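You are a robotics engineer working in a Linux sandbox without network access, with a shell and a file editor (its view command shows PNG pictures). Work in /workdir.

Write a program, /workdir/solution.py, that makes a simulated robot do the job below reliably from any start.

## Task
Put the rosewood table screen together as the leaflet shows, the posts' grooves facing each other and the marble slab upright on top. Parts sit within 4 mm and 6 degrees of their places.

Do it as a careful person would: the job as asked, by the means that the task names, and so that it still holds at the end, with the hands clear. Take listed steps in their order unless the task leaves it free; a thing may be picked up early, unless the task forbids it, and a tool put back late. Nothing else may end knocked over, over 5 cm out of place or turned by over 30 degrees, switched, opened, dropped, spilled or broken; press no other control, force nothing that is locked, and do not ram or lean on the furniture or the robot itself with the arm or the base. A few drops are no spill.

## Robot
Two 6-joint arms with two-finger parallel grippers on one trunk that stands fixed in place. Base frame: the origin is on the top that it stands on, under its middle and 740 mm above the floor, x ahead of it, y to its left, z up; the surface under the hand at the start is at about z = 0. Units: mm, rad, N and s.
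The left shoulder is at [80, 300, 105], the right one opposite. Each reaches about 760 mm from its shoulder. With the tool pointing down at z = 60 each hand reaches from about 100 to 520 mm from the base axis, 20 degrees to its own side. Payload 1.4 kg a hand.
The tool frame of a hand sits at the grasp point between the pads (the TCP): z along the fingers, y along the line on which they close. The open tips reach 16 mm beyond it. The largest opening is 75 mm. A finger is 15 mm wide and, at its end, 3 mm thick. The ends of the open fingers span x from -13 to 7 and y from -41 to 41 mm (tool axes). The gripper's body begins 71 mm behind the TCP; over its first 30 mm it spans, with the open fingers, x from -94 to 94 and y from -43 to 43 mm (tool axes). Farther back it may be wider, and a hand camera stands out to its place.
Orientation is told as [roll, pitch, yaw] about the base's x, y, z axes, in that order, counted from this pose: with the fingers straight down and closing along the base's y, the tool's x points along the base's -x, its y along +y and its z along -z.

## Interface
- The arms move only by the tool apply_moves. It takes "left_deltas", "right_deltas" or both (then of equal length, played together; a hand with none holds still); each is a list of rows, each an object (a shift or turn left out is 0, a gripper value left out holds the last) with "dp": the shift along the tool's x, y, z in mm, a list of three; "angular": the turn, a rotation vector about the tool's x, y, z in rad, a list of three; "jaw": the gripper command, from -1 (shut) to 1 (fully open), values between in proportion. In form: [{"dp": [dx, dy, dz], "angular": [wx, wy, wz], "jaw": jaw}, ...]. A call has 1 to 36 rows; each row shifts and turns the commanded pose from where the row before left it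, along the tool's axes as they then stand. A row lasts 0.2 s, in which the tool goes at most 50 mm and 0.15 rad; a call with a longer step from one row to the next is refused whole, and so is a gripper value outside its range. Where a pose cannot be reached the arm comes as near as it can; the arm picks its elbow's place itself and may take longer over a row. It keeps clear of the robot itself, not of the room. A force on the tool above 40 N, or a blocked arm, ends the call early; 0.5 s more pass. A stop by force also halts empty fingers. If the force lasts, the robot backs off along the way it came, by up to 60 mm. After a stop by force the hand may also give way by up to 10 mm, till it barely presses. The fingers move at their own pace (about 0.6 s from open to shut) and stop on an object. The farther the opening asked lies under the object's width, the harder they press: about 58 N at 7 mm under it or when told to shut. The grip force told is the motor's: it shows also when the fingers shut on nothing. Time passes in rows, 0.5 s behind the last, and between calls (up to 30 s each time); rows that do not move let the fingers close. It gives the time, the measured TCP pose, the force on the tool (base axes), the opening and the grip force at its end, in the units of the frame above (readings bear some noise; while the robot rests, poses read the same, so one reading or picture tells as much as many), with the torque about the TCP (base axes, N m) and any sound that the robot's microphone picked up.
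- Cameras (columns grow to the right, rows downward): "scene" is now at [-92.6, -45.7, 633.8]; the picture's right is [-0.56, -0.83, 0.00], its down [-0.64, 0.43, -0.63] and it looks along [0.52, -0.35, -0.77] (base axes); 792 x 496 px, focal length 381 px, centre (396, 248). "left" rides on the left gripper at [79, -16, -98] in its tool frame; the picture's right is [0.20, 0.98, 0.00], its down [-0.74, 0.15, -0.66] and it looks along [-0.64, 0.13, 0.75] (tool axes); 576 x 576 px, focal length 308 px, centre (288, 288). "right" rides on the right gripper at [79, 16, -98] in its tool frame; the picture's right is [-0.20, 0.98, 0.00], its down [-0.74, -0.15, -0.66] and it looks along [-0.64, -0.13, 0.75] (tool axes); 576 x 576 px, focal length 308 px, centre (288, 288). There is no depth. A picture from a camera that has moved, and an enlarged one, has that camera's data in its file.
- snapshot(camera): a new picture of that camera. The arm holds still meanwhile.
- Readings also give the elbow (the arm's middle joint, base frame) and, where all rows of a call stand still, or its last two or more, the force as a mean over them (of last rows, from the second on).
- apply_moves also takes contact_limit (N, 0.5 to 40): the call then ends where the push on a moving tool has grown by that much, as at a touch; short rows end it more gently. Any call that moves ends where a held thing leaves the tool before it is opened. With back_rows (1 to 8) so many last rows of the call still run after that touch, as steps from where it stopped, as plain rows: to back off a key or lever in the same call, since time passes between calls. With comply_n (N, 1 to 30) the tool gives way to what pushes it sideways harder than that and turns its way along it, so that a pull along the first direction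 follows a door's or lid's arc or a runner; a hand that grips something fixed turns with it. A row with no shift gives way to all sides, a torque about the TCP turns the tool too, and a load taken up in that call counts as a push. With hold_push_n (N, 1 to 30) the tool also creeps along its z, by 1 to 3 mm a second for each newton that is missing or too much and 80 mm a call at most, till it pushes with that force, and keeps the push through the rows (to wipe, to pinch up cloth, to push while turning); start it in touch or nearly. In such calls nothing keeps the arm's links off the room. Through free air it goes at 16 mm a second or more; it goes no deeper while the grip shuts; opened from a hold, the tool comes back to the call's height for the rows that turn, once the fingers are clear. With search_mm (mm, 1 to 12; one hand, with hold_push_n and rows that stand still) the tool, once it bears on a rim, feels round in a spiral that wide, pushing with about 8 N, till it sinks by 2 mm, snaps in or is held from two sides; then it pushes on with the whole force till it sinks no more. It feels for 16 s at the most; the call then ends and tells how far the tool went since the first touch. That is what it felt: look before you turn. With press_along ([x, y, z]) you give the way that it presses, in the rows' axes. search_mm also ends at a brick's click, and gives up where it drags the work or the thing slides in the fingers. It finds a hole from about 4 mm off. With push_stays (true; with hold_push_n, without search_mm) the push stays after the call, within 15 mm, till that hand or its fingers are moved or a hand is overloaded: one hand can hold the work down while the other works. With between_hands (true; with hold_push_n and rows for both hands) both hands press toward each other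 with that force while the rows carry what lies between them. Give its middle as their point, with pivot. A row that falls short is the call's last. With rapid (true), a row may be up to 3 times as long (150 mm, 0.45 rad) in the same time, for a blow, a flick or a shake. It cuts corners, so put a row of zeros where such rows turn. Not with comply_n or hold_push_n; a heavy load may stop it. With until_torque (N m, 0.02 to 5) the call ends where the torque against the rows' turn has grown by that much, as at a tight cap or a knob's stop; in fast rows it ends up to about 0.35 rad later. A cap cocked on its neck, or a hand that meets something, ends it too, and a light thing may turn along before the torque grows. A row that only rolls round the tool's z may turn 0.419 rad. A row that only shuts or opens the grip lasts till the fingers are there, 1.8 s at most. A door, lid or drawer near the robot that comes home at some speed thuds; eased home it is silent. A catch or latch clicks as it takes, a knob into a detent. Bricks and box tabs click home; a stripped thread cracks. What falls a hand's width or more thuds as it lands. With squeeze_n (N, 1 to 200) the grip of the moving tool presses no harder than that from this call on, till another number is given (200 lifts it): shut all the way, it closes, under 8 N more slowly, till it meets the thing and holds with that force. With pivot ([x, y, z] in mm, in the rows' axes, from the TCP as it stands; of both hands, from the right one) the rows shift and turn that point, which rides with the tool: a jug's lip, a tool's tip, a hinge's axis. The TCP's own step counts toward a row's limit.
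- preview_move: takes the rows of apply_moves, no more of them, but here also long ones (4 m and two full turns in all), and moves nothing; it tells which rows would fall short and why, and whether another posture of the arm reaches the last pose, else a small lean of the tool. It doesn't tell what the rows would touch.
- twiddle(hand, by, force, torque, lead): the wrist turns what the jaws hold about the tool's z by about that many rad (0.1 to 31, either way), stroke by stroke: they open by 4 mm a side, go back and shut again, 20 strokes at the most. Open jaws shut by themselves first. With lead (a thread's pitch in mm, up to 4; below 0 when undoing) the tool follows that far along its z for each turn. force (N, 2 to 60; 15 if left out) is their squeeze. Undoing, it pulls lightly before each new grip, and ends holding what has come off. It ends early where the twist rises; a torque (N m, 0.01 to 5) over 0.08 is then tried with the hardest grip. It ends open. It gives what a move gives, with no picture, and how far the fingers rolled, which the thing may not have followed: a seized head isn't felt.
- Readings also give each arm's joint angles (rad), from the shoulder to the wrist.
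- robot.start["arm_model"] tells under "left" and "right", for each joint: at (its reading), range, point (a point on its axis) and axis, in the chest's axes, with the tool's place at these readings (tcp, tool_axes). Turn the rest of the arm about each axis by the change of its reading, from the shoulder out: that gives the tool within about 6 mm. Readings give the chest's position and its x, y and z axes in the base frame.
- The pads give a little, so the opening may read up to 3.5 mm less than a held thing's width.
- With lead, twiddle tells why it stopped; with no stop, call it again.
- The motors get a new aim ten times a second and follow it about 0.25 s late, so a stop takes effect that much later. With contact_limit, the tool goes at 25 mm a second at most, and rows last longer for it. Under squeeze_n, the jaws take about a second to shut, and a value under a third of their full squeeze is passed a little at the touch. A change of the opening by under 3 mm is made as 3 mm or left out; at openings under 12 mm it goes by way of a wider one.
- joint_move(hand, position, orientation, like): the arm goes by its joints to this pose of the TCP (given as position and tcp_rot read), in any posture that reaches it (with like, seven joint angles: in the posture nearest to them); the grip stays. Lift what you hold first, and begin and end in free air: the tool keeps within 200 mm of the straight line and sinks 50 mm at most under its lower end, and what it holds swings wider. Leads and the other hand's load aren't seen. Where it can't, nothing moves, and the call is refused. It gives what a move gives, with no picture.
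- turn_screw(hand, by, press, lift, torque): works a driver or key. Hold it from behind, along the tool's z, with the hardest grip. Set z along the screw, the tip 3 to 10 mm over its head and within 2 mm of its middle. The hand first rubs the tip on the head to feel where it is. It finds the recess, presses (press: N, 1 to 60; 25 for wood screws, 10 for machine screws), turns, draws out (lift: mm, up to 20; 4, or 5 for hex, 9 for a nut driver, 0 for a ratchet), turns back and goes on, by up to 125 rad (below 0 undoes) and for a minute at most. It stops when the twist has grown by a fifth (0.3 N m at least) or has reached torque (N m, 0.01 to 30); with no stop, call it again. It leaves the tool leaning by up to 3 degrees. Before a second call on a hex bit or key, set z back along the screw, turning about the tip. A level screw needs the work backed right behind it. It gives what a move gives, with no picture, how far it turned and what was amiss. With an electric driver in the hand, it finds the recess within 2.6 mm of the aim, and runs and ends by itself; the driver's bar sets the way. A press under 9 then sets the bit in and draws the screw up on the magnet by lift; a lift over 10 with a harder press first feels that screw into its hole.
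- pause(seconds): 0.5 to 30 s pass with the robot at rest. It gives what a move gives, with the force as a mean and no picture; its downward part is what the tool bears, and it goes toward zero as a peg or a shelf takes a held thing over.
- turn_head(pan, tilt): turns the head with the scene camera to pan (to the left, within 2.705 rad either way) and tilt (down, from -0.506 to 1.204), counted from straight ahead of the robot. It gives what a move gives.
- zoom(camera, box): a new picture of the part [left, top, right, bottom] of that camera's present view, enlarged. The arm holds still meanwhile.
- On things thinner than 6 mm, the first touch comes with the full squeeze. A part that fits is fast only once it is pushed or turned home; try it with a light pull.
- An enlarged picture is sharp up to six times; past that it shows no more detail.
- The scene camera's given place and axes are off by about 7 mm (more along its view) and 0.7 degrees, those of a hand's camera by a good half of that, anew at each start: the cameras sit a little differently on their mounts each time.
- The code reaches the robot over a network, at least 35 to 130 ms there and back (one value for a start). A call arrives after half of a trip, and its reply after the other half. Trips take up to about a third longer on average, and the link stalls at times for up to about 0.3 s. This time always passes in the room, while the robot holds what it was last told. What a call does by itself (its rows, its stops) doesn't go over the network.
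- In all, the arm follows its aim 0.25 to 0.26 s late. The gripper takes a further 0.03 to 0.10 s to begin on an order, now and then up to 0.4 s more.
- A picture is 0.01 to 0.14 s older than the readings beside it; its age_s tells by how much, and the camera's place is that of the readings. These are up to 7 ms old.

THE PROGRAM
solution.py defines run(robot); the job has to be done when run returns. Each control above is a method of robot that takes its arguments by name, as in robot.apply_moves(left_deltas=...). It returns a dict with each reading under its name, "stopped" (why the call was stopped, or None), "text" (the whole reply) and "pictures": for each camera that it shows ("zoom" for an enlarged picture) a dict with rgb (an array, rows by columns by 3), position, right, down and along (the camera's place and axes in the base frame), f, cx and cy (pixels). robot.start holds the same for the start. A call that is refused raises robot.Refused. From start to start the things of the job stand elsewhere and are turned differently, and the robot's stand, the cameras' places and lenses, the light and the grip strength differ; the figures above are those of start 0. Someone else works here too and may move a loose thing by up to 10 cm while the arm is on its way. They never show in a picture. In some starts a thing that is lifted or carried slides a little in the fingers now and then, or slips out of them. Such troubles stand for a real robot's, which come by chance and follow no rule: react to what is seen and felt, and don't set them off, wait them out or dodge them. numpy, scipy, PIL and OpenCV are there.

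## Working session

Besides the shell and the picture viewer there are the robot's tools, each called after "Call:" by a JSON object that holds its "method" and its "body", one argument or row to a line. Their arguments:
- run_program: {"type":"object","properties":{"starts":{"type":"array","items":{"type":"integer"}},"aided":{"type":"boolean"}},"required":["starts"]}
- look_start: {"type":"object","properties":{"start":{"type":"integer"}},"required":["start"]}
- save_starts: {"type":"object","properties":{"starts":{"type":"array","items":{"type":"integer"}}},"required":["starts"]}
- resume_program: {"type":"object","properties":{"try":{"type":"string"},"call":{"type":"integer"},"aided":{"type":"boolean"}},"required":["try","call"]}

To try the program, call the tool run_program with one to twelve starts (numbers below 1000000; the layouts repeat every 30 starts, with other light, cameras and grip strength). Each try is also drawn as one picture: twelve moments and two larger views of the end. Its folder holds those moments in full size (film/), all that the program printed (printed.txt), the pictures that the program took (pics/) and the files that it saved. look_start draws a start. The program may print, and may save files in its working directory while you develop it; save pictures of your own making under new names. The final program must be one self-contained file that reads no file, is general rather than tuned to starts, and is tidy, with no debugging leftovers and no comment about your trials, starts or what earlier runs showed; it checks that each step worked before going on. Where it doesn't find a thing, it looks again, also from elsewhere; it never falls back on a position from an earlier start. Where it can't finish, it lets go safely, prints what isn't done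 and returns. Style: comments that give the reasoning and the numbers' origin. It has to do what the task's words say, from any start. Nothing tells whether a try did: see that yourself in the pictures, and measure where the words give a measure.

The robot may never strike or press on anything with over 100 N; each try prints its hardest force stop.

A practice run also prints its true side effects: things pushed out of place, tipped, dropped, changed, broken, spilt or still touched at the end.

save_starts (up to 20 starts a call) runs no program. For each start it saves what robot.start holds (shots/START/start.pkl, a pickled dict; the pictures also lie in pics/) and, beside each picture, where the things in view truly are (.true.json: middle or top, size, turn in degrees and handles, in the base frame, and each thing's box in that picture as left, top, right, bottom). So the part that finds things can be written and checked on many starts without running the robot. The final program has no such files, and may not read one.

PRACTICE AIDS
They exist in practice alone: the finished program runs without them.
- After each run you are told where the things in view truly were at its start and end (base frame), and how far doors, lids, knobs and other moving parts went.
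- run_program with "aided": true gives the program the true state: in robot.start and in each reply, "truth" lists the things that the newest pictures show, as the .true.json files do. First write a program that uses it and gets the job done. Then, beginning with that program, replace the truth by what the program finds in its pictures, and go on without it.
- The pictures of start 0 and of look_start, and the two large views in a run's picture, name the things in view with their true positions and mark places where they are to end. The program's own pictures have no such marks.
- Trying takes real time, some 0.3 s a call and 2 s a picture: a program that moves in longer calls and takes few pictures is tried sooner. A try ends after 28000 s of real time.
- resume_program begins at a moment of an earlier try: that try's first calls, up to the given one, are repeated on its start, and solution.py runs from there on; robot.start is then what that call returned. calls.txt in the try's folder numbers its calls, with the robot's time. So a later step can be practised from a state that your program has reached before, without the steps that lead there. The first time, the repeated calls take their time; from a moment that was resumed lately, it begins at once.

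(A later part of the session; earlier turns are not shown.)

```bash
cd /workdir; cat src/e_vision.py src/i_eyes.py
```

```text
# ---------------------------------------------------------------------------------------------
# Seeing: fitting edge models to pictures, and searching pictures by colour
# ---------------------------------------------------------------------------------------------

Edges = namedtuple('Edges', 'points ways weights siblings')
Fit = namedtuple('Fit', 'pose information support shown')
MODEL_ERROR = 0.2      # mm by which one edge of a model may be off, all along it
PIXEL_ERROR = 0.4      # scatter of a single sample of an edge


def camera_pose(picture):
    axes = np.array([picture['right'], picture['down'], picture['along']], float).T
    return make_pose(Rotation.from_matrix(axes).as_matrix(), picture['position'])


class View:
    """One picture, taken by the camera that is this node of the belief."""

    def __init__(self, camera, picture):
        self.camera, self.rgb = camera, picture['rgb'].astype(np.float32)
        self.focal = picture['f']
        self.middle = np.array([picture['cx'], picture['cy']]) - 0.5    # pixel centres are whole
        self.size = np.array(self.rgb.shape[1::-1])
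        red, green, blue = np.moveaxis(self.rgb, 2, 0)
        # Rosewood in glare is as bright as the table, so colour differences count as edges too.
        channels = np.dstack([(red + green + blue) / 3, 1.2 * (red - green), 0.8 * (green - blue)])
        self.channels = cv2.GaussianBlur(channels, (0, 0), 0.8)

    def project(self, points):
        """Pixels of points given in the camera's frame."""
        return self.middle + self.focal * points[..., :2] / np.maximum(points[..., 2:], 1.0)

    def covers(self, points, border=4):
        pixels = self.project(points)
        return ((pixels > border) & (pixels < self.size - 1 - border)).all(-1) & (points[..., 2] > 20)

    def normals(self, pose, edges):
        """Pixels of the edge samples, the edges' unit normals there, and pixels per mm."""
        points = apply(pose, edges.points)
        pixels = self.project(points)
        along = unit(self.project(apply(pose, edges.points + 0.2 * edges.ways)) - pixels)
        return pixels, along[:, ::-1] * [-1, 1], self.focal / np.maximum(points[:, 2], 1.0)

    def motion(self, pose, points):
        """Sideways motion of the points, in mm as the camera sees it, for each twist of the pose."""
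        seen = apply(pose, points)
        across = (np.eye(3)[:2] - (seen[:, :2] / seen[:, 2:])[..., None] * np.eye(3)[2]) @ pose[:3, :3]
        return np.concatenate([across, np.cross(points[:, None], across)], 2)

    def nearest_edges(self, pixels, normals, reach):
        """The clearest edge within about `reach` pixels along each normal: pixel, clarity 0..1."""
        offsets = np.arange(-np.ceil(2.5 * reach + 1), np.ceil(2.5 * reach + 1) + 0.1, 0.5)
        profile = 0
        for beside in (-2.0, 0.0, 2.0):
            line = (pixels + beside * normals[:, ::-1] * [-1, 1])[:, None]
            line = (line + offsets[:, None] * normals[:, None]).astype(np.float32)
            profile = profile + cv2.remap(self.channels, line, None, cv2.INTER_LINEAR,
                                          borderMode=cv2.BORDER_REPLICATE) / 3
        slope = np.linalg.norm(profile[:, 4:] - profile[:, :-4], axis=2) / 2
        before, at, after, offsets = slope[:, :-2], slope[:, 1:-1], slope[:, 2:], offsets[3:-3]
        peaks = np.where((at > after) & (at >= before), at, 0)
        best = np.arange(len(at)), (np.sqrt(peaks) * np.exp(-0.5 * (offsets / reach) ** 2)).argmax(1)
        bend = np.minimum(before[best] - 2 * at[best] + after[best], -1e-6)
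        offset = offsets[best[1]] + np.clip(0.25 * (before[best] - after[best]) / bend, -0.25, 0.25)
        # A slope of 2.5 grey levels a pixel stands well out of the cameras' grain.
        return pixels + offset[:, None] * normals, peaks[best] ** 2 / (peaks[best] ** 2 + 2.5 ** 2)

    def edge_maps(self, factor, border):
        """Soft maps of the edges in eight directions, shrunk by a factor and given a border."""
        small = cv2.resize(self.channels, None, fx=factor, fy=factor, interpolation=cv2.INTER_AREA)
        small = cv2.GaussianBlur(small, (0, 0), 0.9)
        across, down = cv2.Sobel(small, -1, 1, 0) / 8, cv2.Sobel(small, -1, 0, 1) / 8
        slopes = [np.linalg.norm(across * np.cos(a) + down * np.sin(a), axis=2)
                  for a in np.arange(8, dtype=np.float32) * np.float32(np.pi / 8)]
        return [np.pad(np.tanh(np.maximum(slopes[k] - 0.5 * slopes[k - 4], 0) / 3), border)
                for k in range(8)]

    def colour(self, name):
        """How much each pixel looks like a material, from its ratios to the picture's grey."""
        smooth = cv2.GaussianBlur(self.rgb, (0, 0), 0.8)
        logs = np.log((smooth / np.maximum(np.median(smooth[::4, ::4], (0, 1)), 1) + 0.08) / 1.08)
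        red, yellow = logs[..., 0] - logs[..., 1], logs[..., :2].mean(2) - logs[..., 2]

        def ramp(value, low, high):
            return np.clip((value - low) / (high - low), 0, 1)

        # The grey table stays within 0.05 of 0; rosewood has red >= 0.1 even in glare and less
        # yellow than red; the pale woods have about twice as much yellow as red.
        if name == 'rosewood':
            return ramp(red, 0.03, 0.11) * ramp(1.3 * red - yellow, -0.08, 0.0)
        if name == 'boxwood':
            return ramp(yellow, 0.12, 0.25) * ramp(yellow - 1.4 * red, 0.0, 0.08)
        if name == 'paper':
            return ramp(logs.mean(2) + 2 * np.clip(yellow, 0, 0.15), 0.0, 1.1) * ramp(-yellow, -0.3, -0.2)
        return ramp(np.maximum(np.abs(red), np.abs(yellow) / 1.6), 0.12, 0.2)


def visible_edges(view, members, pose, others):
    """The edge samples that should show, and the share of the model's own that this is.

    `members` are shapes with their poses in one rigid frame, whose pose before the camera is
    `pose`; `others` are bodies with their poses before the camera, and a margin for each.
    """
    parts, total = [], 0
    for shape, place in members:
        shown, outline = shape.seen_from(inverse(pose @ place)[:3, 3])
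        total += shown.sum()
        seen = apply(pose @ place, shape.points)
        shown &= view.covers(seen)
        seen -= 0.5 * unit(seen)
        mates = [(body, pose @ at, 0.0) for body, at in members if at is not place]
        for body, at, margin in mates + others:
            back = inverse(at)
            shown[shown] = ~body.hides(back[:3, 3], apply(back, seen[shown]), margin)
        parts.append((apply(place, shape.points[shown]), shape.ways[shown] @ place[:3, :3].T,
                      np.where(outline[shown], 1.0, 0.5), shape.siblings[shown]))
    edges = Edges(*map(np.concatenate, zip(*parts)))
    return edges, len(edges.points) / max(total, 1)


def likely_poses(view, edges, pose, cov, count=3):
    """Poses, among those that the covariance allows, whose edges lie on edges of the picture.

    Mostly the model is just shifted in the picture, so every shift is tried; the changes of its
    look are covered by random draws.
    """
    edges = Edges(*(field[::len(edges.points) // 130 + 1] for field in edges))
    motion = view.motion(pose, edges.points)
    common = motion.mean(0)
    scale = np.median(view.normals(pose, edges)[2])
    shifts = common @ cov @ common.T + 0.5 * np.eye(2)
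    warp = np.sqrt(np.einsum('nik,kl,nil->', motion - common, cov, motion - common) / len(motion))
    factor = min(1.0, 1.6 / scale, 22 / (scale * np.sqrt(np.trace(shifts))))
    reach = int(2.8 * np.sqrt(shifts.diagonal().max()) * scale * factor) + 1
    maps = view.edge_maps(factor, reach)
    steps = np.arange(-reach, reach + 1) / (scale * factor)
    steps = np.dstack(np.meshgrid(steps, steps))
    unlikely = 0.006 * np.einsum('yxi,ij,yxj->yx', steps, np.linalg.inv(shifts), steps)
    follow = cov @ common.T @ np.linalg.inv(shifts)    # the likeliest twist for a shift
    random = np.random.default_rng(0)
    draws = random.multivariate_normal(np.zeros(6), 1.5 * cov, int(np.clip(10 * warp ** 2, 1, 90)))
    draws[0] = 0
    found = []
    for draw in draws - draws @ (follow @ common).T:
        pixels, normals, _ = view.normals(pose @ twist(draw), edges)
        bins = np.round(np.arctan2(normals[:, 1], normals[:, 0]) / (np.pi / 8)).astype(int) % 8
        score = np.zeros(unlikely.shape, np.float32)
        for (x, y), k, weight in zip(((pixels + 0.5) * factor).astype(int), bins, edges.weights):
            patch = maps[k][y:y + 2 * reach + 1, x:x + 2 * reach + 1]
            if x >= 0 and y >= 0 and patch.shape == score.shape:
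                score += patch if weight == 1 else weight * patch
        score = score / edges.weights.sum() - unlikely
        for _ in range(2):
            y, x = np.unravel_index(score.argmax(), score.shape)
            found.append((score[y, x], motion @ draw + steps[y, x]))
            score[max(y - 2, 0):y + 3, max(x - 2, 0):x + 3] = -1
    chosen = []
    for _, moved in sorted(found, key=lambda item: -item[0]):
        if len(chosen) < count and all(np.linalg.norm(moved - other, axis=1).mean() > 1.5 for other in chosen):
            chosen.append(moved)
    rates = motion.reshape(-1, 6)
    solve = np.linalg.solve(np.eye(6) + cov @ rates.T @ rates / 10, cov @ rates.T / 10)
    return [pose @ twist(solve @ moved.ravel()) for moved in chosen]


def refine(view, edges, pose, expected, cov, reaches):
    """Pull the model onto the nearest edges, which are sought within ever fewer mm."""
    prior = np.linalg.inv(cov)
    for reach in reaches:
        pixels, normals, scale = view.normals(pose, edges)
        reach = max(reach * np.median(scale), 0.9)
        targets, clarity = view.nearest_edges(pixels, normals, reach)
        # The samples of one edge share its model error, so together they count as two.
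        variance = (PIXEL_ERROR / scale) ** 2 + MODEL_ERROR ** 2 * np.maximum(edges.siblings / 2, 1)
        for _ in range(3):
            miss = ((targets - view.project(apply(pose, edges.points))) * normals).sum(1)
            agree = edges.weights * clarity / (1 + (miss / reach) ** 2) ** 2
            rates = np.einsum('ni,nik->nk', normals, view.motion(pose, edges.points))
            weighted = rates.T * (agree / variance)
            information = weighted @ rates
            pull = weighted @ (miss / scale) + prior @ untwist(inverse(pose) @ expected)
            pose = pose @ twist(np.linalg.solve(information + prior, pull))
    return pose, information, agree.sum() / edges.weights.sum()


def fit_model(view, members, expected, cov, others):
    """Fit the members, as one rigid body, near their expected pose; None if too little shows."""
    cov = cov + spread(0.05, 0.02)
    edges, _ = visible_edges(view, members, expected, others)
    if len(edges.points) < 20:
        return None
    motion = view.motion(expected, edges.points)
    doubt = np.sqrt(np.einsum('nik,kl,nil->', motion, cov, motion) / len(motion))
    starts = [expected] + (likely_poses(view, edges, expected, cov) if doubt > 0.8 else [])

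    def merit(result):
        off = untwist(inverse(expected) @ result[0])
        return result[2] - 0.003 * off @ np.linalg.solve(cov, off)

    pose = max((refine(view, edges, start, expected, cov, (min(doubt, 1.6), 1.0, 0.6))
                for start in starts), key=merit)[0]
    edges, shown = visible_edges(view, members, pose, others)
    if len(edges.points) < 20:
        return None
    return Fit(*refine(view, edges, pose, expected, cov, (0.6, 0.45, 0.4)), shown)


def probes(kind, rest):
    """Points that have the thing's colour, and pairs of points of which at least one has not."""
    random = np.random.default_rng(0)
    if kind == 'leaflet':
        # The blank margin of its face, and the air beside it.
        face = turn(X, -np.arctan2(*LEAFLET_TOP))
        height = np.hypot(*LEAFLET_TOP)
        rim = [(x, 0, z, 0, 0, sign) for x in np.linspace(-190, 190, 9) for z, sign in ((0, -1), (height, 1))]
        rim += [(210 * sign, 0, z, sign, 0, 0) for z in np.linspace(20, height - 20, 9) for sign in (-1, 1)]
        rim = random.permutation(np.array(rim))
        outside = apply(face, rim[:, :3] + 10 * rim[:, 3:])
        return apply(face, rim[:, :3] - 8 * rim[:, 3:]), outside, outside
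    shape = SHAPES[kind]
    corners = apply(rest, shape.corners)
    cloud = random.uniform(corners.min(0) - [12, 12, 0], corners.max(0) + [12, 12, 0], (6000, 3))
    own = apply(inverse(rest), cloud)
    inside = cloud[shape.holds(own, -2.5)][:36]
    skin = apply(rest, shape.skin)
    away = np.linalg.norm(cloud[:1500, None, :2] - skin[::3, :2], axis=2).min(1)
    ring = cloud[:1500][(away > 7) & (away < 11)] * [1, 1, 0]
    # As many at the ends as along the sides, or the table's wooden rim would pass for a post.
    bearings = np.arctan2(*(ring[:, :2] / np.abs(ring[:, :2]).max(0)).T)
    ring = ring[np.cos(bearings - np.arange(36)[:, None] * 137.5 * DEG).argmax(1)]
    # Seen at a slant the thing covers the table behind it, but not the air above that spot.
    return inside, ring, ring + [0, 0, corners[:, 2].max()]


def silhouettes(view, eye, bodies, grow):
    """Mask of the pixels that these bodies (with poses in the base frame) cover."""
    mask = np.zeros(view.rgb.shape[:2], np.uint8)
    for body, pose in bodies:
        for solid in body.solids:
            seen = apply(inverse(eye) @ pose, solid)
            if (seen[:, 2] > 20).sum() >= 3:
                outline = cv2.convexHull(view.project(seen[seen[:, 2] > 20]).astype(np.int32))
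                cv2.fillConvexPoly(mask, outline, 1)
                cv2.polylines(mask, [outline], True, 1, 2 * grow + 1)
    return mask > 0


def lookup(view, eye, image, points, default):
    """The image's values at points of the base frame; the default outside the picture."""
    seen = apply(inverse(eye), points)
    x, y = np.moveaxis(np.clip(view.project(seen) + 0.5, 0, view.size - 1).astype(int), -1, 0)
    return np.where(view.covers(seen, 0), image[y, x], default)


def search(view, eye, covered, kind, rest):
    """Places on the table where the colours fit the thing lying as `rest`: (score, pose), best first.

    Pixels that are `covered` by something known count neither for nor against it.
    """
    unknown = 0.3
    looks = np.where(covered, unknown, view.colour(SHAPES[kind].colour))
    inside, low, high = probes(kind, rest)
    # Cell and angle are such that a probe moves by less than its distance from the outline.
    cell = {'leaflet': 10, 'holder': 6}.get(kind, 4)
    yaws = np.arange(0, 2 * np.pi, 1.4 * cell / SHAPES[kind].radius)
    spots = np.mgrid[-50:680:cell, -690:690:cell, 0:1].reshape(3, -1).T.astype(float)
    anchor = inside[np.linalg.norm(inside[:, :2], axis=1).argmin()] * [1, 1, 0]
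    spots = spots[lookup(view, eye, looks, spots + [0, 0, inside[:, 2].min() + 4], 0) > 0.45]
    spots, turns = spots.repeat(len(yaws), 0), np.tile(np.arange(len(yaws)), len(spots))
    turned = [apply(turn(Z, yaws), points - anchor) for points in (inside, low, high)]
    for count, keep in ((4, 30000), (12, 3000), (36, 300)):
        on, near, above = (lookup(view, eye, looks, spots[:, None] + points[turns, :count], unknown)
                           for points in turned)
        score = on.mean(1) - np.minimum(near, above).mean(1)
        best = np.argsort(-score)[:keep]
        spots, turns, score = spots[best], turns[best], score[best]
    found = []
    for spot, k, value in zip(spots, turns, score):
        pose = shift(*spot) @ turn(Z, yaws[k]) @ shift(*-anchor) @ rest
        centre = pose[:3] @ [*SHAPES[kind].centre, 1]
        if all(np.linalg.norm(centre - other) > 0.35 * SHAPES[kind].radius for _, _, other in found):
            found.append((value, pose, centre))
    return [(value, pose) for value, pose, _ in found]


# ---------------------------------------------------------------------------------------------
# Looking
# ---------------------------------------------------------------------------------------------

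# Share of a model's edges that a fit finds: 0.4 to 0.85 if it is true, by the light; at most 0.33
# after a wide search in a wrong place, and under 0.2 on the bare table.
FOUND, STILL_THERE = 0.45, 0.3
HEAD_TILT = 0.887      # shows the table from the robot's foot to the leaflet
WANTED = {'holder': 1, 'leaflet': 2, 'stand': 1, 'post': 2, 'rail': 1}


def node_of(camera):
    return f'{camera} camera'


class Eyes:
    def __init__(self, robot, belief, arms):
        self.robot, self.belief, self.arms = robot, belief, arms
        self.lenses = {camera: View(node_of(camera), picture) for camera, picture in robot.start['pictures'].items()}
        self.mounts = {}
        # The mounts are off by some 7 mm and 0.7 degrees, the hands' by half of that; most along the view.
        belief.put('head', None, camera_pose(robot.start['pictures']['scene']), spread(0.3, 0.03))
        belief.put(node_of('scene'), 'head', np.eye(4), spread([4, 4, 8], 0.5))

    def mount(self, side):
        """Learn where a resting hand's camera is said to sit."""
        picture = self.robot.snapshot(camera=side)['pictures'][side]
        self.mounts[side] = inverse(NOMINAL[side].tool(self.belief.joints[side])) @ camera_pose(picture)
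        self.belief.put(node_of(side), side, self.mounts[side], spread([2.5, 2.5, 5], 0.3))

    def view(self, camera, window=None):
        if window is None:
            picture = self.robot.snapshot(camera=camera)['pictures'][camera]
        else:
            picture = self.robot.zoom(camera=camera, box=window)['pictures']['zoom']
        if camera in SIDES:
            joints = NOMINAL[camera].joints(camera_pose(picture) @ inverse(self.mounts[camera]))
            if np.isfinite(joints).all():
                self.arms[camera].note_joints(joints, self.belief.opening[camera])
        return View(node_of(camera), picture)

    def turn_head(self, pan, tilt=HEAD_TILT):
        self.robot.turn_head(pan=float(pan), tilt=float(tilt))
        picture = self.robot.snapshot(camera='scene')['pictures']['scene']
        self.belief.put('head', None, camera_pose(picture), spread(0.3, 0.03))
        return View(node_of('scene'), picture)

    def close_up(self, camera, points, margin):
        """An enlarged view of these points of the base frame, with some mm round them."""
        lens = self.lenses[camera]
        seen = apply(inverse(self.belief.pose(lens.camera)), points)
        if camera == 'scene' and not lens.covers(seen, 25).all():
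            x, y, z = points.mean(0) - self.belief.pose('head')[:3, 3]
            self.turn_head(np.arctan2(y, x), min(np.arctan2(-z, np.hypot(x, y)), 1.2))
            seen = apply(inverse(self.belief.pose(lens.camera)), points)
        pixels, border = lens.project(seen), margin * lens.focal / np.maximum(seen[:, 2:], 50)
        low, high = np.clip([(pixels - border).min(0), (pixels + border).max(0)], 0, lens.size)
        share = max(((high - low) / lens.size).max(), 1 / 5)
        if share > 0.9:
            return self.view(camera)
        low = np.clip((low + high - share * lens.size) / 2, 0, (1 - share) * lens.size)
        return self.view(camera, np.r_[low, low + share * lens.size].round().tolist())

    def corners(self, names):
        return np.vstack([apply(self.belief.pose(name), shape_of(name).corners) for name in names])

    def freedom(self, name):
        """Covariance of how a thing may have moved, when it has."""
        parent, pose = self.belief.parent[name], self.belief.local[name]
        if parent in SIDES:
            between_pads = adjoint(inverse(pose))
            return between_pads @ spread([5, 0.4, 5], np.array([0.8, 7, 0.8])) @ between_pads.T
        return on_table(name, pose, 10, 6) if parent is None else spread([0.6, 0.6, 4], 1.5)

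    def around(self, eye):
        """The bodies other than the camera's own housing."""
        return [(owner, body, pose) for owner, body, pose in self.belief.bodies()
                if not body.holds(apply(inverse(pose), eye[None, :3, 3]), 3.0)[0]]

    def model(self, view, name):
        """The thing with all that stands in it, and whatever may hide them in this view."""
        belief, family = self.belief, self.belief.family(name)
        members = [(shape_of(member), np.eye(4) if member == name else belief.local[member]) for member in family]
        eye = belief.pose(view.camera)
        others = [(body, inverse(eye) @ pose, 8.0 if owner in SIDES and node_of(owner) != view.camera else 1.0)
                  for owner, body, pose in self.around(eye) if owner not in family]
        return members, others

    def fit(self, view, name, slack_cov=0.0):
        members, others = self.model(view, name)
        expected = self.belief.relative(view.camera, name)[0]
        return fit_model(view, members, expected, self.belief.doubt(view.camera, name) + slack_cov, others)

    def recognise(self, view, name):
        """Correct the belief by this view of a thing.  True, False, or None if too little shows."""
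        freedom = self.freedom(name)
        self.belief.loosen(name, 0.04 ** 2 * freedom)
        fit, moved = self.fit(view, name), self.fit(view, name, freedom)
        if fit is None or fit.shown < 0.12 and fit.support < 0.6:
            return None
        if moved and moved.shown > 0.12 and moved.support > max(fit.support + 0.06, FOUND):
            self.belief.loosen(name, freedom)
            fit = moved
        if fit.support < STILL_THERE:
            return False if fit.shown > 0.3 else None
        self.belief.observe(view.camera, name, fit.pose, fit.information)
        return True

    def look(self, camera, names, focus=None):
        """Look at the things, or at some points of them; tells for each whether it was there."""
        doubt = max(np.sqrt(self.belief.doubt(node_of(camera), name).diagonal()[:3].max()) for name in names)
        points = self.corners([member for name in names for member in self.belief.family(name)])
        view = self.close_up(camera, points if focus is None else focus, 14 + 2.5 * doubt)
        return {name: self.recognise(view, name) for name in names}

    def missing(self):
        """Kinds of things of which fewer are known than there are."""
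        known = [kind_of(name) for name in self.belief.things()]
        return [kind for kind, count in WANTED.items() if known.count(kind) < count]

    def free_name(self, kind):
        names = [kind] if WANTED.get(kind, 1) == 1 else [f'{kind}{number + 1}' for number in range(WANTED[kind])]
        return next((name for name in names if name not in self.belief.parent), None)

    def suppose(self, name, pose):
        self.belief.put(name, None, pose, on_table(name, pose, 12, 5))
        if name == 'holder':
            for part, slot in SLOTS.items():
                self.belief.put(part, name, slot, spread([0.7, 0.7, 0.3], 0.8))

    def identify(self, camera, kind, pose):
        """Enlarge a place where the colours fit, and take the model that fits its edges best."""
        view = self.close_up(camera, apply(pose, SHAPES[kind].corners), 30)
        trials = []
        for other, guess in look_alikes(kind, pose):
            name = self.free_name(other)
            if name:
                self.suppose(name, guess)
                fit = self.fit(view, name)
                if fit and fit.shown > 0.35:
                    trials.append((fit.support, name, guess, fit))
                self.belief.drop(name)
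        if trials:
            support, name, guess, fit = max(trials, key=lambda trial: trial[0])
            if support > FOUND:
                self.suppose(name, guess)
                self.belief.observe(view.camera, name, fit.pose, fit.information)

    def survey(self):
        """Search the whole table with the head's camera; returns its views, with the head's poses."""
        shots = [(self.turn_head(pan), self.belief.pose('head')) for pan in (0.35, -0.7)]
        for kind in self.missing():
            for view, head in shots:
                if kind in self.missing():
                    self.comb('scene', view, head @ self.belief.local[view.camera], kind)
        return shots

    def glance(self, side):
        """Take in all that a hand's camera sees."""
        view = self.view(side)
        for kind in ('stand', 'holder', 'post', 'rail'):
            for name in self.belief.things():
                if kind_of(name) == kind and self.belief.parent[name] is None:
                    self.recognise(view, name)
        for kind in self.missing():
            if kind != 'leaflet':
                self.comb(side, view, self.belief.pose(view.camera), kind)

    def in_sight(self, side, q, points):
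        """For each posture, which points the hand's camera would see well."""
        cameras = self.belief.linkage(side).tool(q) @ self.mounts[side]
        rays = points - cameras[:, None, :3, 3]
        seen, distance = rays @ cameras[:, :3, :3], np.linalg.norm(rays, axis=2)
        # The fingers cover the lower half of the picture.
        return (self.lenses[side].covers(seen, 110) & (seen[..., 1] < 0)
                & (distance < 420) & (rays[..., 2] < -0.55 * distance))

    def blind_spots(self, points):
        """Those of the points that the head's camera cannot see."""
        eye = self.belief.pose(node_of('scene'))[:3, 3]
        hidden = np.zeros(len(points), bool)
        for _, body, pose in self.belief.bodies():
            hidden |= body.hides(apply(inverse(pose), eye[None])[0], apply(inverse(pose), points), 5.0)
            hidden &= ~body.holds(apply(inverse(pose), points), 5.0)
        return points[hidden]

    def comb(self, camera, view, eye, kind):
        """Try the likeliest places for a kind of thing in one view."""
        covered = silhouettes(view, eye, [piece[1:] for piece in self.around(eye)], 1)
        found = [place for rest in RESTS[kind] for place in search(view, eye, covered, kind, rest)]
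        tried = []
        for score, pose in sorted(found, key=lambda place: -place[0]):
            if kind not in self.missing() or len(tried) > 2 or score < {'leaflet': 0.15, 'post': 0.62, 'rail': 0.62}.get(kind, 0.5):
                break
            centre = (pose @ [*SHAPES[kind].centre, 1])[None, :3]
            taken = any(shape_of(name).holds(apply(inverse(at), centre), 12.0)[0]
                        for name, at in self.belief.scene().items())
            if not taken and all(np.linalg.norm(centre - other) > 15 for other in tried):
                tried.append(centre)
                self.identify(camera, kind, pose)


def look_alikes(kind, pose):
    """Kinds and poses that show much the same patch of colour."""
    centre = shift(*(pose @ [*SHAPES[kind].centre, 1])[:2])
    about = centre @ HALF_TURN @ inverse(centre)
    if kind == 'holder':
        return [(kind, pose), (kind, about @ pose)]
    if kind not in ('post', 'rail'):
        return [(kind, pose)]
    length = pose[:3, Z if kind == 'post' else X]
    lying = centre @ turn(Z, np.arctan2(length[1], length[0]))
    return [('rail', lying @ rest) for rest in RESTS['rail']] + [
        ('post', lying @ end @ rest) for rest in RESTS['post'] for end in (np.eye(4), HALF_TURN)]
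```

```bash
cd /workdir; cat src/g_plan.py
```

```text
# ---------------------------------------------------------------------------------------------
# Where an arm has room
# ---------------------------------------------------------------------------------------------

TIGHT = 2.5            # least clearance of a hand that creeps, guided by a close look
ROOMY = 18.0           # clearance on the way: a moving arm trails its aim and cuts corners
SLACK_NOW, SLACK_LATER = 0.07, 0.13    # rad to spare in the joints, now and for later steps
WALL = 5000.0


def prisms_of(bodies):
    """Outline from above and height of each solid."""
    solids = [apply(pose, solid) for body, pose in bodies for solid in body.solids]
    return [(cv2.convexHull(solid[:, :2].astype(np.float32))[:, 0], solid[:, 2].max()) for solid in solids]


def bodies_of(scene, without=()):
    return [(shape_of(name), pose) for name, pose in scene.items() if name not in without]


def open_skin(side, grasp):
    return hand_skin(side, grasp.opening)


def laden_skin(side, grasp, name):
    return np.vstack([hand_skin(side, grasp.width), apply(inverse(grasp.pose), shape_of(name).skin)])


class Space:
    """Obstacles as a relief with 1 mm cells.  Nothing here overhangs, so up is always free.

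    `terraces` are nested outlines with the height that is to be kept inside them; outside the
    first there is wall.  `arm` is the linkage that is to move among the obstacles.
    """

    def __init__(self, prisms, terraces=(), arm=None):
        self.prisms, self.terraces, self.arm = sorted(prisms, key=lambda prism: prism[1]), terraces, arm
        outlines = np.vstack([outline for outline, _ in terraces or prisms])
        self.origin = outlines.min(0) - 45
        self.size = (outlines.max(0) + 45 - self.origin).astype(int)
        self.reliefs = {}

    def relief(self, margin):
        if margin not in self.reliefs:
            heights = np.full(self.size[::-1], WALL if self.terraces else -WALL, np.float32)
            for outline, top in self.terraces:
                cv2.fillConvexPoly(heights, (outline - self.origin).astype(np.int32), top + margin)
            for outline, top in self.prisms:
                outline = np.round((outline - self.origin) * 8).astype(np.int32)
                cv2.fillConvexPoly(heights, outline, float(top + margin), shift=3)
                cv2.polylines(heights, [outline], True, float(top + margin), int(2 * margin), shift=3)
            self.reliefs[margin] = heights
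        return self.reliefs[margin]

    def clear(self, points, margin, table=True):
        """Whether all points (along the last axis but one) keep the margin, also from the table."""
        x = np.clip(points[..., 0] + (0.5 - self.origin[0]), 0, self.size[0] - 1).astype(int)
        y = np.clip(points[..., 1] + (0.5 - self.origin[1]), 0, self.size[1] - 1).astype(int)
        heights = self.relief(margin)[y, x]
        return (points[..., 2] > (np.maximum(heights, margin) if table else heights)).all(-1)

    def tightness(self, side, grasp, hand):
        """Cost of how near the hand, shut or open, comes to anything."""
        skin = apply(hand, np.vstack([hand_skin(side, grasp.width), open_skin(side, grasp)]))
        cost = np.inf
        for margin, then in ((TIGHT, 3.0), (4.0, 1.0), (6.5, 0.0)):
            if skin[:, 2].min() < TIGHT or not self.clear(skin, margin, table=False):
                break
            cost = then
        return cost

    def fits(self, q, skin, margin, table=True):
        """Whether the arm, with these points on its tool, is in reach and clear, for each row of q."""
        good = slack(q) > 0.03
        links = self.arm.links(q[good])
        arm = np.concatenate([apply(links[link], LINKS[link].skin[::3]) for link in (2, 3)], 1)
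        good[good] = self.clear(apply(links[-1], skin), margin, table) & self.clear(arm, max(margin, ROOMY))
        return good

    def strain(self, hands, rise, least):
        """Cost of reaching each of these tool poses and of rising from it; infinite if impossible."""
        spare = np.minimum(*(slack(self.arm.joints(shift(z=z) @ hands)) for z in (0, rise)))
        far = np.linalg.norm(hands[..., :2, 3] - self.arm.base[:2, 3], axis=-1)
        # Far out the arm is softer and less exact.  Keeping to one arm saves getting to know the other.
        cost = 20 * np.maximum(0.28 - spare, 0) + np.maximum(far - 420, 0) / 80 + 0.5 * (self.arm.side == 'left')
        return np.where(spare > least, cost, np.inf)

    def reach(self, grasp, poses, rise, least, margin):
        """Cost of holding a part at each of many poses; the check of the clearance is coarse."""
        hands = poses @ grasp.pose
        cost = self.strain(hands, rise, least)
        good = np.isfinite(cost)
        skin = open_skin(self.arm.side, grasp)[::17]
        good[good] = self.fits(self.arm.joints(hands[good]), skin, margin, table=False)
        return np.where(good, cost + grasp.cost, np.inf)

    def way_out(self, hand, skin):
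        """The shift along a short straight way from a tight spot into free air, or None."""
        # The fingers close along a level line, and slide off a part at right angles to it.
        level = apply(turn(Z, np.array([0, 4, 1, 3, 5, 7, 2, 6]) * np.pi / 4), np.cross(hand[None, :3, 1], UP))[:, 0]
        ways = [UP] + [unit(way + rise * UP) for rise in (1.5, 0.5, 0) for way in level]
        found = []
        for way in ways:
            steps = np.arange(1, 45)[:, None] * 4.0 * way
            q = self.arm.joints(shift(*steps.T) @ hand)
            for k in range(1, min([len(steps)] + [end for end, _ in found]), 2):
                if slack(q[k]) < 0.05 or not self.fits(q[k - 1:k + 1], skin, TIGHT - 0.5).all():
                    break
                if self.fits(q[k:k + 1], skin, ROOMY + 2)[0]:
                    found.append((k - 8, steps[k]))    # a later way has to be 30 mm shorter to win
                    break
        return found[-1][1] if found else None

    def route(self, start, goal, skin, margin):
        """Joint angles of the corners of a free way, or None."""
        ends = [start, goal]
        raised = [self.arm.joints(shift(z=z) @ self.arm.tool(q)) for q in ends for z in (40, 90, 150)]
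        reared = [q + share * (np.r_[q[0], PARKED[1:4], q[4:]] - q) for q in ends for share in (0.35, 0.7, 1)]
        nodes = ends + [q for q in raised + reared + [np.r_[q[0], PARKED[1:]] for q in ends] if slack(q) > 0.05]

        @functools.cache
        def free(i, j):
            way = self.arm.between(nodes[i], nodes[j], 12)
            return all(self.fits(way[k::4], skin, margin).all() for k in (2, 0, 1, 3))

        def length(path):
            return sum(np.linalg.norm((nodes[a] - nodes[b]) * [1, 1, 1, 0.6, 0.5, 0.3]) + 0.1
                       for a, b in zip(path, path[1:]))

        paths = [(0, *via, 1) for count in range(3) for via in itertools.permutations(range(2, len(nodes)), count)]
        for path in sorted(paths, key=length):
            if all(free(a, b) for a, b in zip(path, path[1:])):
                return [nodes[k] for k in path[1:]]
        return None


def grown(points, margin):
    """Outline from above of the points, with a margin round it."""
    ring = margin * np.array([[np.cos(a), np.sin(a)] for a in np.arange(16) * np.pi / 8])
    return cv2.convexHull((points[:, None, :2] + ring).reshape(-1, 2).astype(np.float32))[:, 0]


def inside(outline, points):
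    normals = (np.roll(outline, -1, 0) - outline)[:, ::-1] * [-1, 1]
    return (points[..., :2] @ normals.T >= (outline * normals).sum(1)).all(-1)


class Room:
    """What is not part of the job: the robot's fixed parts, the resting arm, other kits and walls."""

    def __init__(self, belief, parked, first_reach):
        self.belief, self.parked, self.first_reach = belief, parked, first_reach
        self.known = np.zeros((0, 3))
        self.limits = self.top = self.terraces = None

    def widen(self, scene):
        """Table and room are convex, so all is safe that lies between things known to be safe."""
        for name, pose in scene.items():
            corners = box((-210, 210), [0], [0]) if kind_of(name) == 'leaflet' else shape_of(name).corners
            self.known = np.vstack([self.known, apply(pose, corners)])
        # The robot stands on the table, too.  The things lie well inside the table's rim.
        feet = np.clip(self.known, [30, -300, 0], [30, 300, 0])
        points = np.vstack([self.known, feet])
        self.top = grown(points, 45)
        self.limits = grown(np.vstack([grown(points, 170), grown(self.first_reach, 30)]), 0)
        # Beyond this kit's place stands another: small blocks nearby, a column farther off.
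        self.terraces = [(self.limits, 150.0), (grown(points, 170), 40.0), (self.top, -WALL)]

    def spots(self, step):
        """A grid of poses on the table, within good reach of an arm."""
        places = np.mgrid[100:560:step, -640:640:step].reshape(2, -1).T
        away = np.min([np.linalg.norm(places - arm.base[:2, 3], axis=1) for arm in NOMINAL.values()], 0)
        places = places[inside(self.top, places) & (away < 440)]
        return (shift(*places.T)[:, None] @ turn(Z, np.arange(0, 360, 15) * DEG)).reshape(-1, 4, 4)

    def space(self, side, bodies):
        """The space for this arm, or for a thing on the table (side None)."""
        resting = [piece for other in SIDES if side not in (None, other)
                   for piece in self.belief.linkage(other).bodies(self.parked[other], WIDEST)]
        return Space(prisms_of(bodies + resting + self.belief.fixed_bodies()), self.terraces,
                     side and self.belief.linkage(side))


# ---------------------------------------------------------------------------------------------
# Planning.  Costs are on one scale, on which an extra pick and place is ten.
# ---------------------------------------------------------------------------------------------

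HOVER = 8.0            # height over the mouth of a seat at which a part is lined up
LIFT_OUT = 22.0        # takes any part out of its slot or mortise, which are 14 to 18 deep
EXTRA_MOVE = 10.0
OUT_OF_REACH = 35.0    # a seat for which the stand will have to be dragged, with its parts in it

# One pick and place.  `hand` is the tool's pose at the pick and `goal` the part's at the end, both
# in the base frame; the part is let go `drop` above the goal, which lies in `seat`, if in any.
# `ways` lead into free air: from the pick, from the lifted part, from the entry and from the goal.
Move = namedtuple('Move', 'name side grasp hand goal seat drop ways', defaults=[None])
NO_MOVE = (np.inf, None)


def entry_of(name, goal, seat):
    """Where a part waits before it goes down; a bracket also keeps off its post."""
    kind = kind_of(name)
    travel = TRAVEL[kind] if seat else 0.0
    return shift(z=travel + HOVER) @ goal @ shift(x=-4.0 * (kind == 'bracket' and bool(seat)))


def frame_of(seats):
    """The stand with parts in these seats, in its own frame."""
    return Space(prisms_of(bodies_of({'stand': np.eye(4), **{seat: SEATS[seat] for seat in seats}})))


def cheapest(options):
    """Tuples that begin with a cost: the finite ones, cheapest first."""
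    return sorted((option for option in options if np.isfinite(option[0])), key=lambda option: option[0])


class Planner:
    """Finds the next move for one state of the work.

    `scene` has the poses of all things; `standing` tells which part stands in which seat, and
    `filled` which of these seats are done (a post may stand in its mortise but face wrongly).
    A way to hold a thing is a `key`, (side, number of the grasp); `failed` lists (name, key).
    """

    def __init__(self, room, scene, standing, filled, failed):
        self.room, self.scene, self.standing, self.filled, self.failed = room, scene, standing, filled, failed
        self.assembly = frozenset(['stand', *standing.values()])
        self.low = frozenset(name for name in scene if kind_of(name) in ('post', 'rail')) - self.assembly
        self.spaces, self.known_picks = {}, {}
        self.to_fill = sorted((seat for seat in SEATS if seat not in filled), key=lambda seat: seat not in standing)
        # The leaflet's order is kept, but the seats of one kind may be filled in any order.
        self.next_seats = [seat for seat in self.to_fill if kind_of(seat) == kind_of(self.to_fill[0])]
        if self.to_fill[0] in standing:
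            del self.next_seats[1:]

    def moved(self, name, goal):
        """The planner for the same state with one thing elsewhere."""
        change, family = goal @ inverse(self.scene[name]), self.assembly if name == 'stand' else [name]
        scene = {other: change @ pose if other in family else pose for other, pose in self.scene.items()}
        return Planner(self.room, scene, self.standing, self.filled, self.failed)

    def space(self, side, without=frozenset()):
        if (side, without) not in self.spaces:
            self.spaces[side, without] = self.room.space(side, bodies_of(self.scene, without))
        return self.spaces[side, without]

    def parts_for(self, seat):
        if seat in self.standing:
            return [self.standing[seat]]
        return [name for name in self.scene if kind_of(name) == kind_of(seat) and name not in self.assembly]

    def gone_by(self, seat):
        """The things that will have left their present places by this seat's turn."""
        return frozenset(name for name in self.scene if kind_of(name) in ORDER[:ORDER.index(kind_of(seat))])

    def picks(self, name, gone=frozenset()):
        """{key: (cost, tool pose)} for taking a thing from where it is."""
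        if (name, gone) in self.known_picks:
            return self.known_picks[name, gone]
        found = self.known_picks[name, gone] = {}
        # The panel stands so near the slab that the hand has to lean away from the slab.
        leans = np.array((0, 5, -5, 7, -7, 9, -9) if name == 'panel' else (0,))
        raised = shift(z=15 * np.abs(leans) * DEG)    # the lower finger keeps its height
        for side, (number, grasp) in itertools.product(SIDES, enumerate(GRASPS[kind_of(name)])):
            space, key = self.space(side, gone | {name}), (side, number)
            at = shift(*(grasp.pose @ shift(z=10))[:3, 3])
            hands = self.scene[name] @ raised @ at @ turn(X, leans * DEG) @ inverse(at) @ grasp.pose
            costs = space.strain(hands, LIFT_OUT + 12, SLACK_NOW) + np.abs(leans) / 2
            for cost, hand in cheapest(zip(costs + 4 * self.failed.count((name, key)), hands)):
                if cost < found.get(key, NO_MOVE)[0]:
                    cost += space.tightness(side, grasp, hand)
                    if cost < found.get(key, NO_MOVE)[0]:
                        found[key] = cost, hand
        return found

    def rest_of(self, name):
        """How a thing can be set down on the table for a new grip; None if it cannot."""
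        kind, pose = kind_of(name), self.scene[name]
        if kind not in RESTS or name in self.standing.values():
            return None
        # A post stays on the side it lies on: the fingers cannot get under it to roll it.
        return shift(*-(pose @ [*shape_of(name).centre, 1])[:2]) @ pose if kind == 'post' else RESTS[kind][0]

    def table_keys(self, name):
        """The ways to hold a thing that keep the hand off the table when it rests there."""
        rest = self.rest_of(name)
        return [(side, number) for side in SIDES for number, grasp in enumerate(GRASPS[kind_of(name)])
                if rest is not None and apply(rest @ grasp.pose, open_skin(side, grasp))[:, 2].min() > TIGHT]

    def beginnings(self, name, gone):
        """{key: rough cost} of getting a thing into the hand, at once or with a new grip."""
        costs = {key: cost for key, (cost, _) in self.picks(name, gone).items()}
        return {**{key: EXTRA_MOVE + 2 + min(costs.values(), default=np.inf) for key in self.table_keys(name)}, **costs}

    def holds(self, seat, pose, present, stands, keys, least):
        """{key: (cost for each pose of the stand, drop)} for holding a part at a pose on the stand."""
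        kind, frame, found = kind_of(seat), frame_of(present), {}
        for side, number in keys:
            grasp, space = GRASPS[kind][number], self.space(side, self.assembly | self.gone_by(seat) | self.low)
            # Between the posts the hand cannot always follow a panel or rail right down.
            for drop in range(0, 37 if kind in ('panel', 'rail') else 1, 4):
                end = shift(z=drop) @ pose
                tight = frame.tightness(side, grasp, end @ grasp.pose)
                if np.isfinite(tight):
                    cost = space.reach(grasp, stands @ end, TRAVEL[kind] + HOVER + 14 - drop, least, 100 * least)
                    found[side, number] = cost + tight + drop / 6, drop
                    break
        return found

    def endings(self, seat, present, stands, keys, least):
        """Options (cost for each pose of the stand, key, pose on the stand, drop) for a seat."""
        kind = kind_of(seat)
        poses = [(SEATS[seat] @ symmetry, 0.0) for symmetry in SYMMETRIES[kind]]
        if kind == 'post' and seat not in self.standing:
            # A hand that has raised a post is on its groove's side, where the other post may be.
            # The tenon is square, so the post can be set in facing away and turned afterwards.
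            tops = [(side, n) for side in SIDES for n, grasp in enumerate(GRASPS[kind]) if grasp.pose[2, 3] > 105]
            right = self.holds(seat, SEATS[seat], present, stands, tops, least)
            for wrong in SEATS[seat] @ turn(Z, np.array([90, -90, 180]) * DEG):
                twists = [cost + right[key][0] for key, (cost, _) in
                          self.holds(seat, wrong, present, stands, right, least).items()]
                if twists:
                    poses.append((wrong, EXTRA_MOVE + np.min(twists, 0)))
        return [(cost + extra, key, pose, drop) for pose, extra in poses
                for key, (cost, drop) in self.holds(seat, pose, present, stands, keys, least).items()]

    def passable(self, move):
        """The move with its ways in and out at both ends; None if one of them is blocked."""
        name, side, grasp = move[:3]
        before, during = self.space(side), self.space(side, frozenset([name]))
        after = self.room.space(side, bodies_of({**self.scene, name: move.goal}))
        laden = laden_skin(side, grasp, name)
        ends = ((before, move.hand, open_skin(side, grasp)),
                (during, shift(z=LIFT_OUT) @ move.hand, laden),
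                (during, entry_of(name, move.goal, move.seat) @ grasp.pose, laden),
                (after, shift(z=move.drop) @ move.goal @ grasp.pose, open_skin(side, grasp)))
        ways = []
        for space, hand, skin in ends:
            ways.append(space.way_out(hand, skin))
            if ways[-1] is None:
                return None
        lifted, entry = (during.arm.joints(shift(*way) @ end[1]) for way, end in zip(ways[1:3], ends[1:3]))
        return move._replace(ways=ways) if during.route(lifted, entry, laden[::5], 12.0) else None

    def first_passable(self, name, options, seat, helps=bool):
        """(cost, move) for the cheapest of the options (cost, key, goal, drop) that can be done."""
        for cost, key, goal, drop in cheapest(options)[:10]:
            grasp, hand = GRASPS[kind_of(name)][key[1]], self.picks(name)[key][1]
            move = self.passable(Move(name, key[0], grasp, hand, goal, seat, drop))
            if move and helps(move):
                return cost, move
        return NO_MOVE

    def is_free(self, name, poses, margin, without=frozenset()):
        """Whether the table is free for a thing at each of these poses."""
        skin = apply(poses, shape_of(name).skin[::5])
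        return (self.space(None, without | {name}).clear(skin, margin, table=False)
                & inside(self.room.top, skin[:, ::5]).all(1))

    def at_table(self, name, key, poses):
        space = self.space(key[0], frozenset([name]))
        return space.reach(GRASPS[kind_of(name)][key[1]], poses, LIFT_OUT + 12, SLACK_LATER, 14.0)

    def lay(self, name, poses, then, helps=bool):
        """(cost, move) that sets a thing down at one of the poses; `then` is what follows on each."""
        poses, then, options = poses[np.isfinite(then)], then[np.isfinite(then)], []
        keys = set(self.table_keys(name))
        for cost, key in cheapest((cost, key) for key, (cost, _) in self.picks(name).items() if key in keys)[:16]:
            costs = cost + self.at_table(name, key, poses) + then
            options += [(costs[k], key, poses[k], 0) for k in np.argsort(costs)[:8:4]]
        return self.first_passable(name, options, None, helps)

    def relay(self, name, worth, future, helps=bool):
        """(cost, move) that sets a thing down where it can be taken with a better grip.

        `worth` tells for each key what the rest costs; `future` is the planner for that time.
        """
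        wanted = cheapest((worth.get(key, np.inf), key) for key in self.table_keys(name))[:12]
        if not wanted:
            return NO_MOVE
        poses = self.room.spots(30) @ self.rest_of(name)
        poses = poses[self.is_free(name, poses, 25.0) & future.is_free(name, poses, 25.0)]
        then = np.min([cost + future.at_table(name, key, poses) for cost, key in wanted], 0)
        far = np.linalg.norm(poses[:, :3, 3] - self.scene[name][:3, 3], axis=1)
        return self.lay(name, poses, EXTRA_MOVE + then + far / 150, helps)

    def options_for(self, seat, present):
        """Options (cost, key, goal, drop) for a seat with the stand where it is, and the best for each key."""
        stand, names = self.scene['stand'], self.parts_for(seat)
        keys = {key for name in names for key in [*self.picks(name), *self.table_keys(name)]}
        options = cheapest((cost[0], key, stand @ pose, drop) for cost, key, pose, drop in
                           self.endings(seat, present, stand[None], sorted(keys), SLACK_NOW))
        return options, {key: cost for cost, key, _, _ in reversed(options)}

    def set_in(self, name, seat, options):
        """(cost, move) that takes a part straight to a seat by one of these options."""
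        picks = self.picks(name)
        return self.first_passable(name, [(picks[key][0] + cost, key, *more)
                                          for cost, key, *more in options if key in picks], seat)

    def part_move(self):
        """The best move that brings a next part toward its seat with the stand where it is, or None."""
        tasks, seats = [], self.next_seats
        if not self.standing:
            # The bare stand is the same after half a turn; the order of its two seats matters.
            seats = [seats[self.outlook(self.scene['stand'] @ BOTH_WAYS, SLACK_NOW + 0.02).argmin()]]
        for seat in seats:
            options, worth = self.options_for(seat, [other for other in self.standing if other != seat])
            tasks += [(options[0][0], name, seat, options, worth) for name in self.parts_for(seat) if options]
        best = NO_MOVE
        for least, name, seat, options, _ in cheapest(tasks):
            if least < best[0]:
                best = min(best, self.set_in(name, seat, options), key=lambda found: found[0])
        for least, name, seat, options, worth in cheapest(tasks):
            if least + 1.5 * EXTRA_MOVE < best[0]:
                cost, move = self.relay(name, worth, self,
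                                        lambda move: self.moved(name, move.goal).set_in(name, seat, options)[1])
                if cost + 0.5 * EXTRA_MOVE < best[0]:
                    return move
        return best[1]

    def outlook(self, stands, least):
        """Cost of the rest of the job for each pose of the stand."""
        total, can_go_on, present = 0, False, list(self.filled)
        for seat in self.to_fill:
            starts = [self.beginnings(name, self.gone_by(seat)) for name in self.parts_for(seat)]
            options = self.endings(seat, present, stands, sorted({key for start in starts for key in start}), least)
            # Any of the loose parts may be the one that is left for this seat.
            cost = np.mean([np.min([np.full(len(stands), OUT_OF_REACH)] + [start[key] + cost for cost, key, _, _ in options
                                                                          if key in start], 0) for start in starts], 0)
            total, present = total + cost, present + [seat]
            can_go_on |= (cost < OUT_OF_REACH) & (seat in self.next_seats[:4 if self.standing else 1])
        return np.where(can_go_on, total, np.inf)

    def better_places(self, go_on_here):
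        """Poses for the stand that are worth the move, their costs, and the things that lie there."""
        here, stands = self.scene['stand'], self.room.spots(20)
        stands = stands[self.is_free('stand', stands, 14.0, self.assembly | self.low)]
        skin = apply(stands, SHAPES['stand'].skin[::5])
        blocks = {name: ~Space(prisms_of([(shape_of(name), self.scene[name])])).clear(skin, 14.0, table=False)
                  for name in self.low}
        offsets = inverse(here) @ stands
        effort = np.linalg.norm(offsets[:, :2, 3], axis=1) / 100 + np.abs(np.arctan2(offsets[:, 1, 0], offsets[:, 0, 0]))
        costs = self.outlook(stands, SLACK_LATER) + EXTRA_MOVE * (1 + sum(blocks.values()))
        costs += effort * (4.0 if self.standing else 0.2)
        worthwhile = costs < (self.outlook(here @ BOTH_WAYS, SLACK_NOW + 0.02).min() if go_on_here else np.inf)
        order = np.argsort(costs)[:worthwhile.sum()]
        return stands[order], costs[order], [[name for name in blocks if blocks[name][k]] for k in order]

    def lift_stand(self, goal):
        """The first move that carries the bare stand to the goal, or None."""
        goals = goal @ BOTH_WAYS
        worth = {key: self.at_table('stand', key, goals).min() for key in self.table_keys('stand')}
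        return self.lay('stand', goals, np.zeros(2))[1] or self.relay(
            'stand', worth, self, lambda move: self.moved('stand', move.goal).lay('stand', goals, np.zeros(2))[1])[1]

    def drag_stand(self, goal):
        """The first of at most three moves that drag the stand with its parts to the goal, or None."""
        start, frame = self.scene['stand'], Space(prisms_of(bodies_of({seat: SEATS[seat] for seat in self.standing})))
        way = np.concatenate([start[None], straight(start, goal, 10, 0.05)])
        if not self.is_free('stand', way[2:], 4.0, self.assembly).all():
            return None
        legs = [(self.space(side, self.assembly).reach(grasp, way, 20.0, SLACK_NOW + 0.03, 8.0)
                 + frame.tightness(side, grasp, grasp.pose), side, grasp) for side in SIDES for grasp in DRAG_GRASPS]
        at, first = 0, None
        for _ in range(3):
            ends = [at + np.isinf(np.append(costs[at:], np.inf)).argmax() - 1 for costs, _, _ in legs]
            best = max(range(len(legs)), key=lambda k: (ends[k], -legs[k][0][at:ends[k] + 1].max(initial=0)))
            if ends[best] <= at:
                return None
            at, (_, side, grasp) = ends[best], legs[best]
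            first = first or Move('stand', side, grasp, start @ grasp.pose, way[at], None, 0)
            if at == len(way) - 1:
                ways = [state.space(first.side).way_out(state.scene['stand'] @ first.grasp.pose, open_skin(*first[1:3]))
                        for state in (self, self.moved('stand', first.goal))]
                return None if any(way is None for way in ways) else first._replace(ways=[ways[0], None, None, ways[1]])
        return None

    def next_move(self, may_move_stand):
        """The best move now, or None.  Once it bears a part the stand is moved only if it has to be."""
        move = self.part_move()
        if move and (self.standing or not may_move_stand):
            return move
        tried = []
        for goal, _, in_the_way in zip(*self.better_places(bool(move))):
            if len(tried) > 25:
                break
            if any(far < 25 and angle < 0.2 for far, angle in (gap(goal, other) for other in tried)):
                continue
            tried.append(goal)
            future = self.moved('stand', goal)
            if in_the_way:
                seat = next(seat for seat in self.to_fill if kind_of(seat) == kind_of(in_the_way[0]))
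                first = self.relay(in_the_way[0], future.options_for(seat, list(self.filled))[1], future)[1]
            else:
                first = self.drag_stand(goal) if self.standing else self.lift_stand(goal)
            if first and (in_the_way or future.part_move()):
                return first
        return move
```

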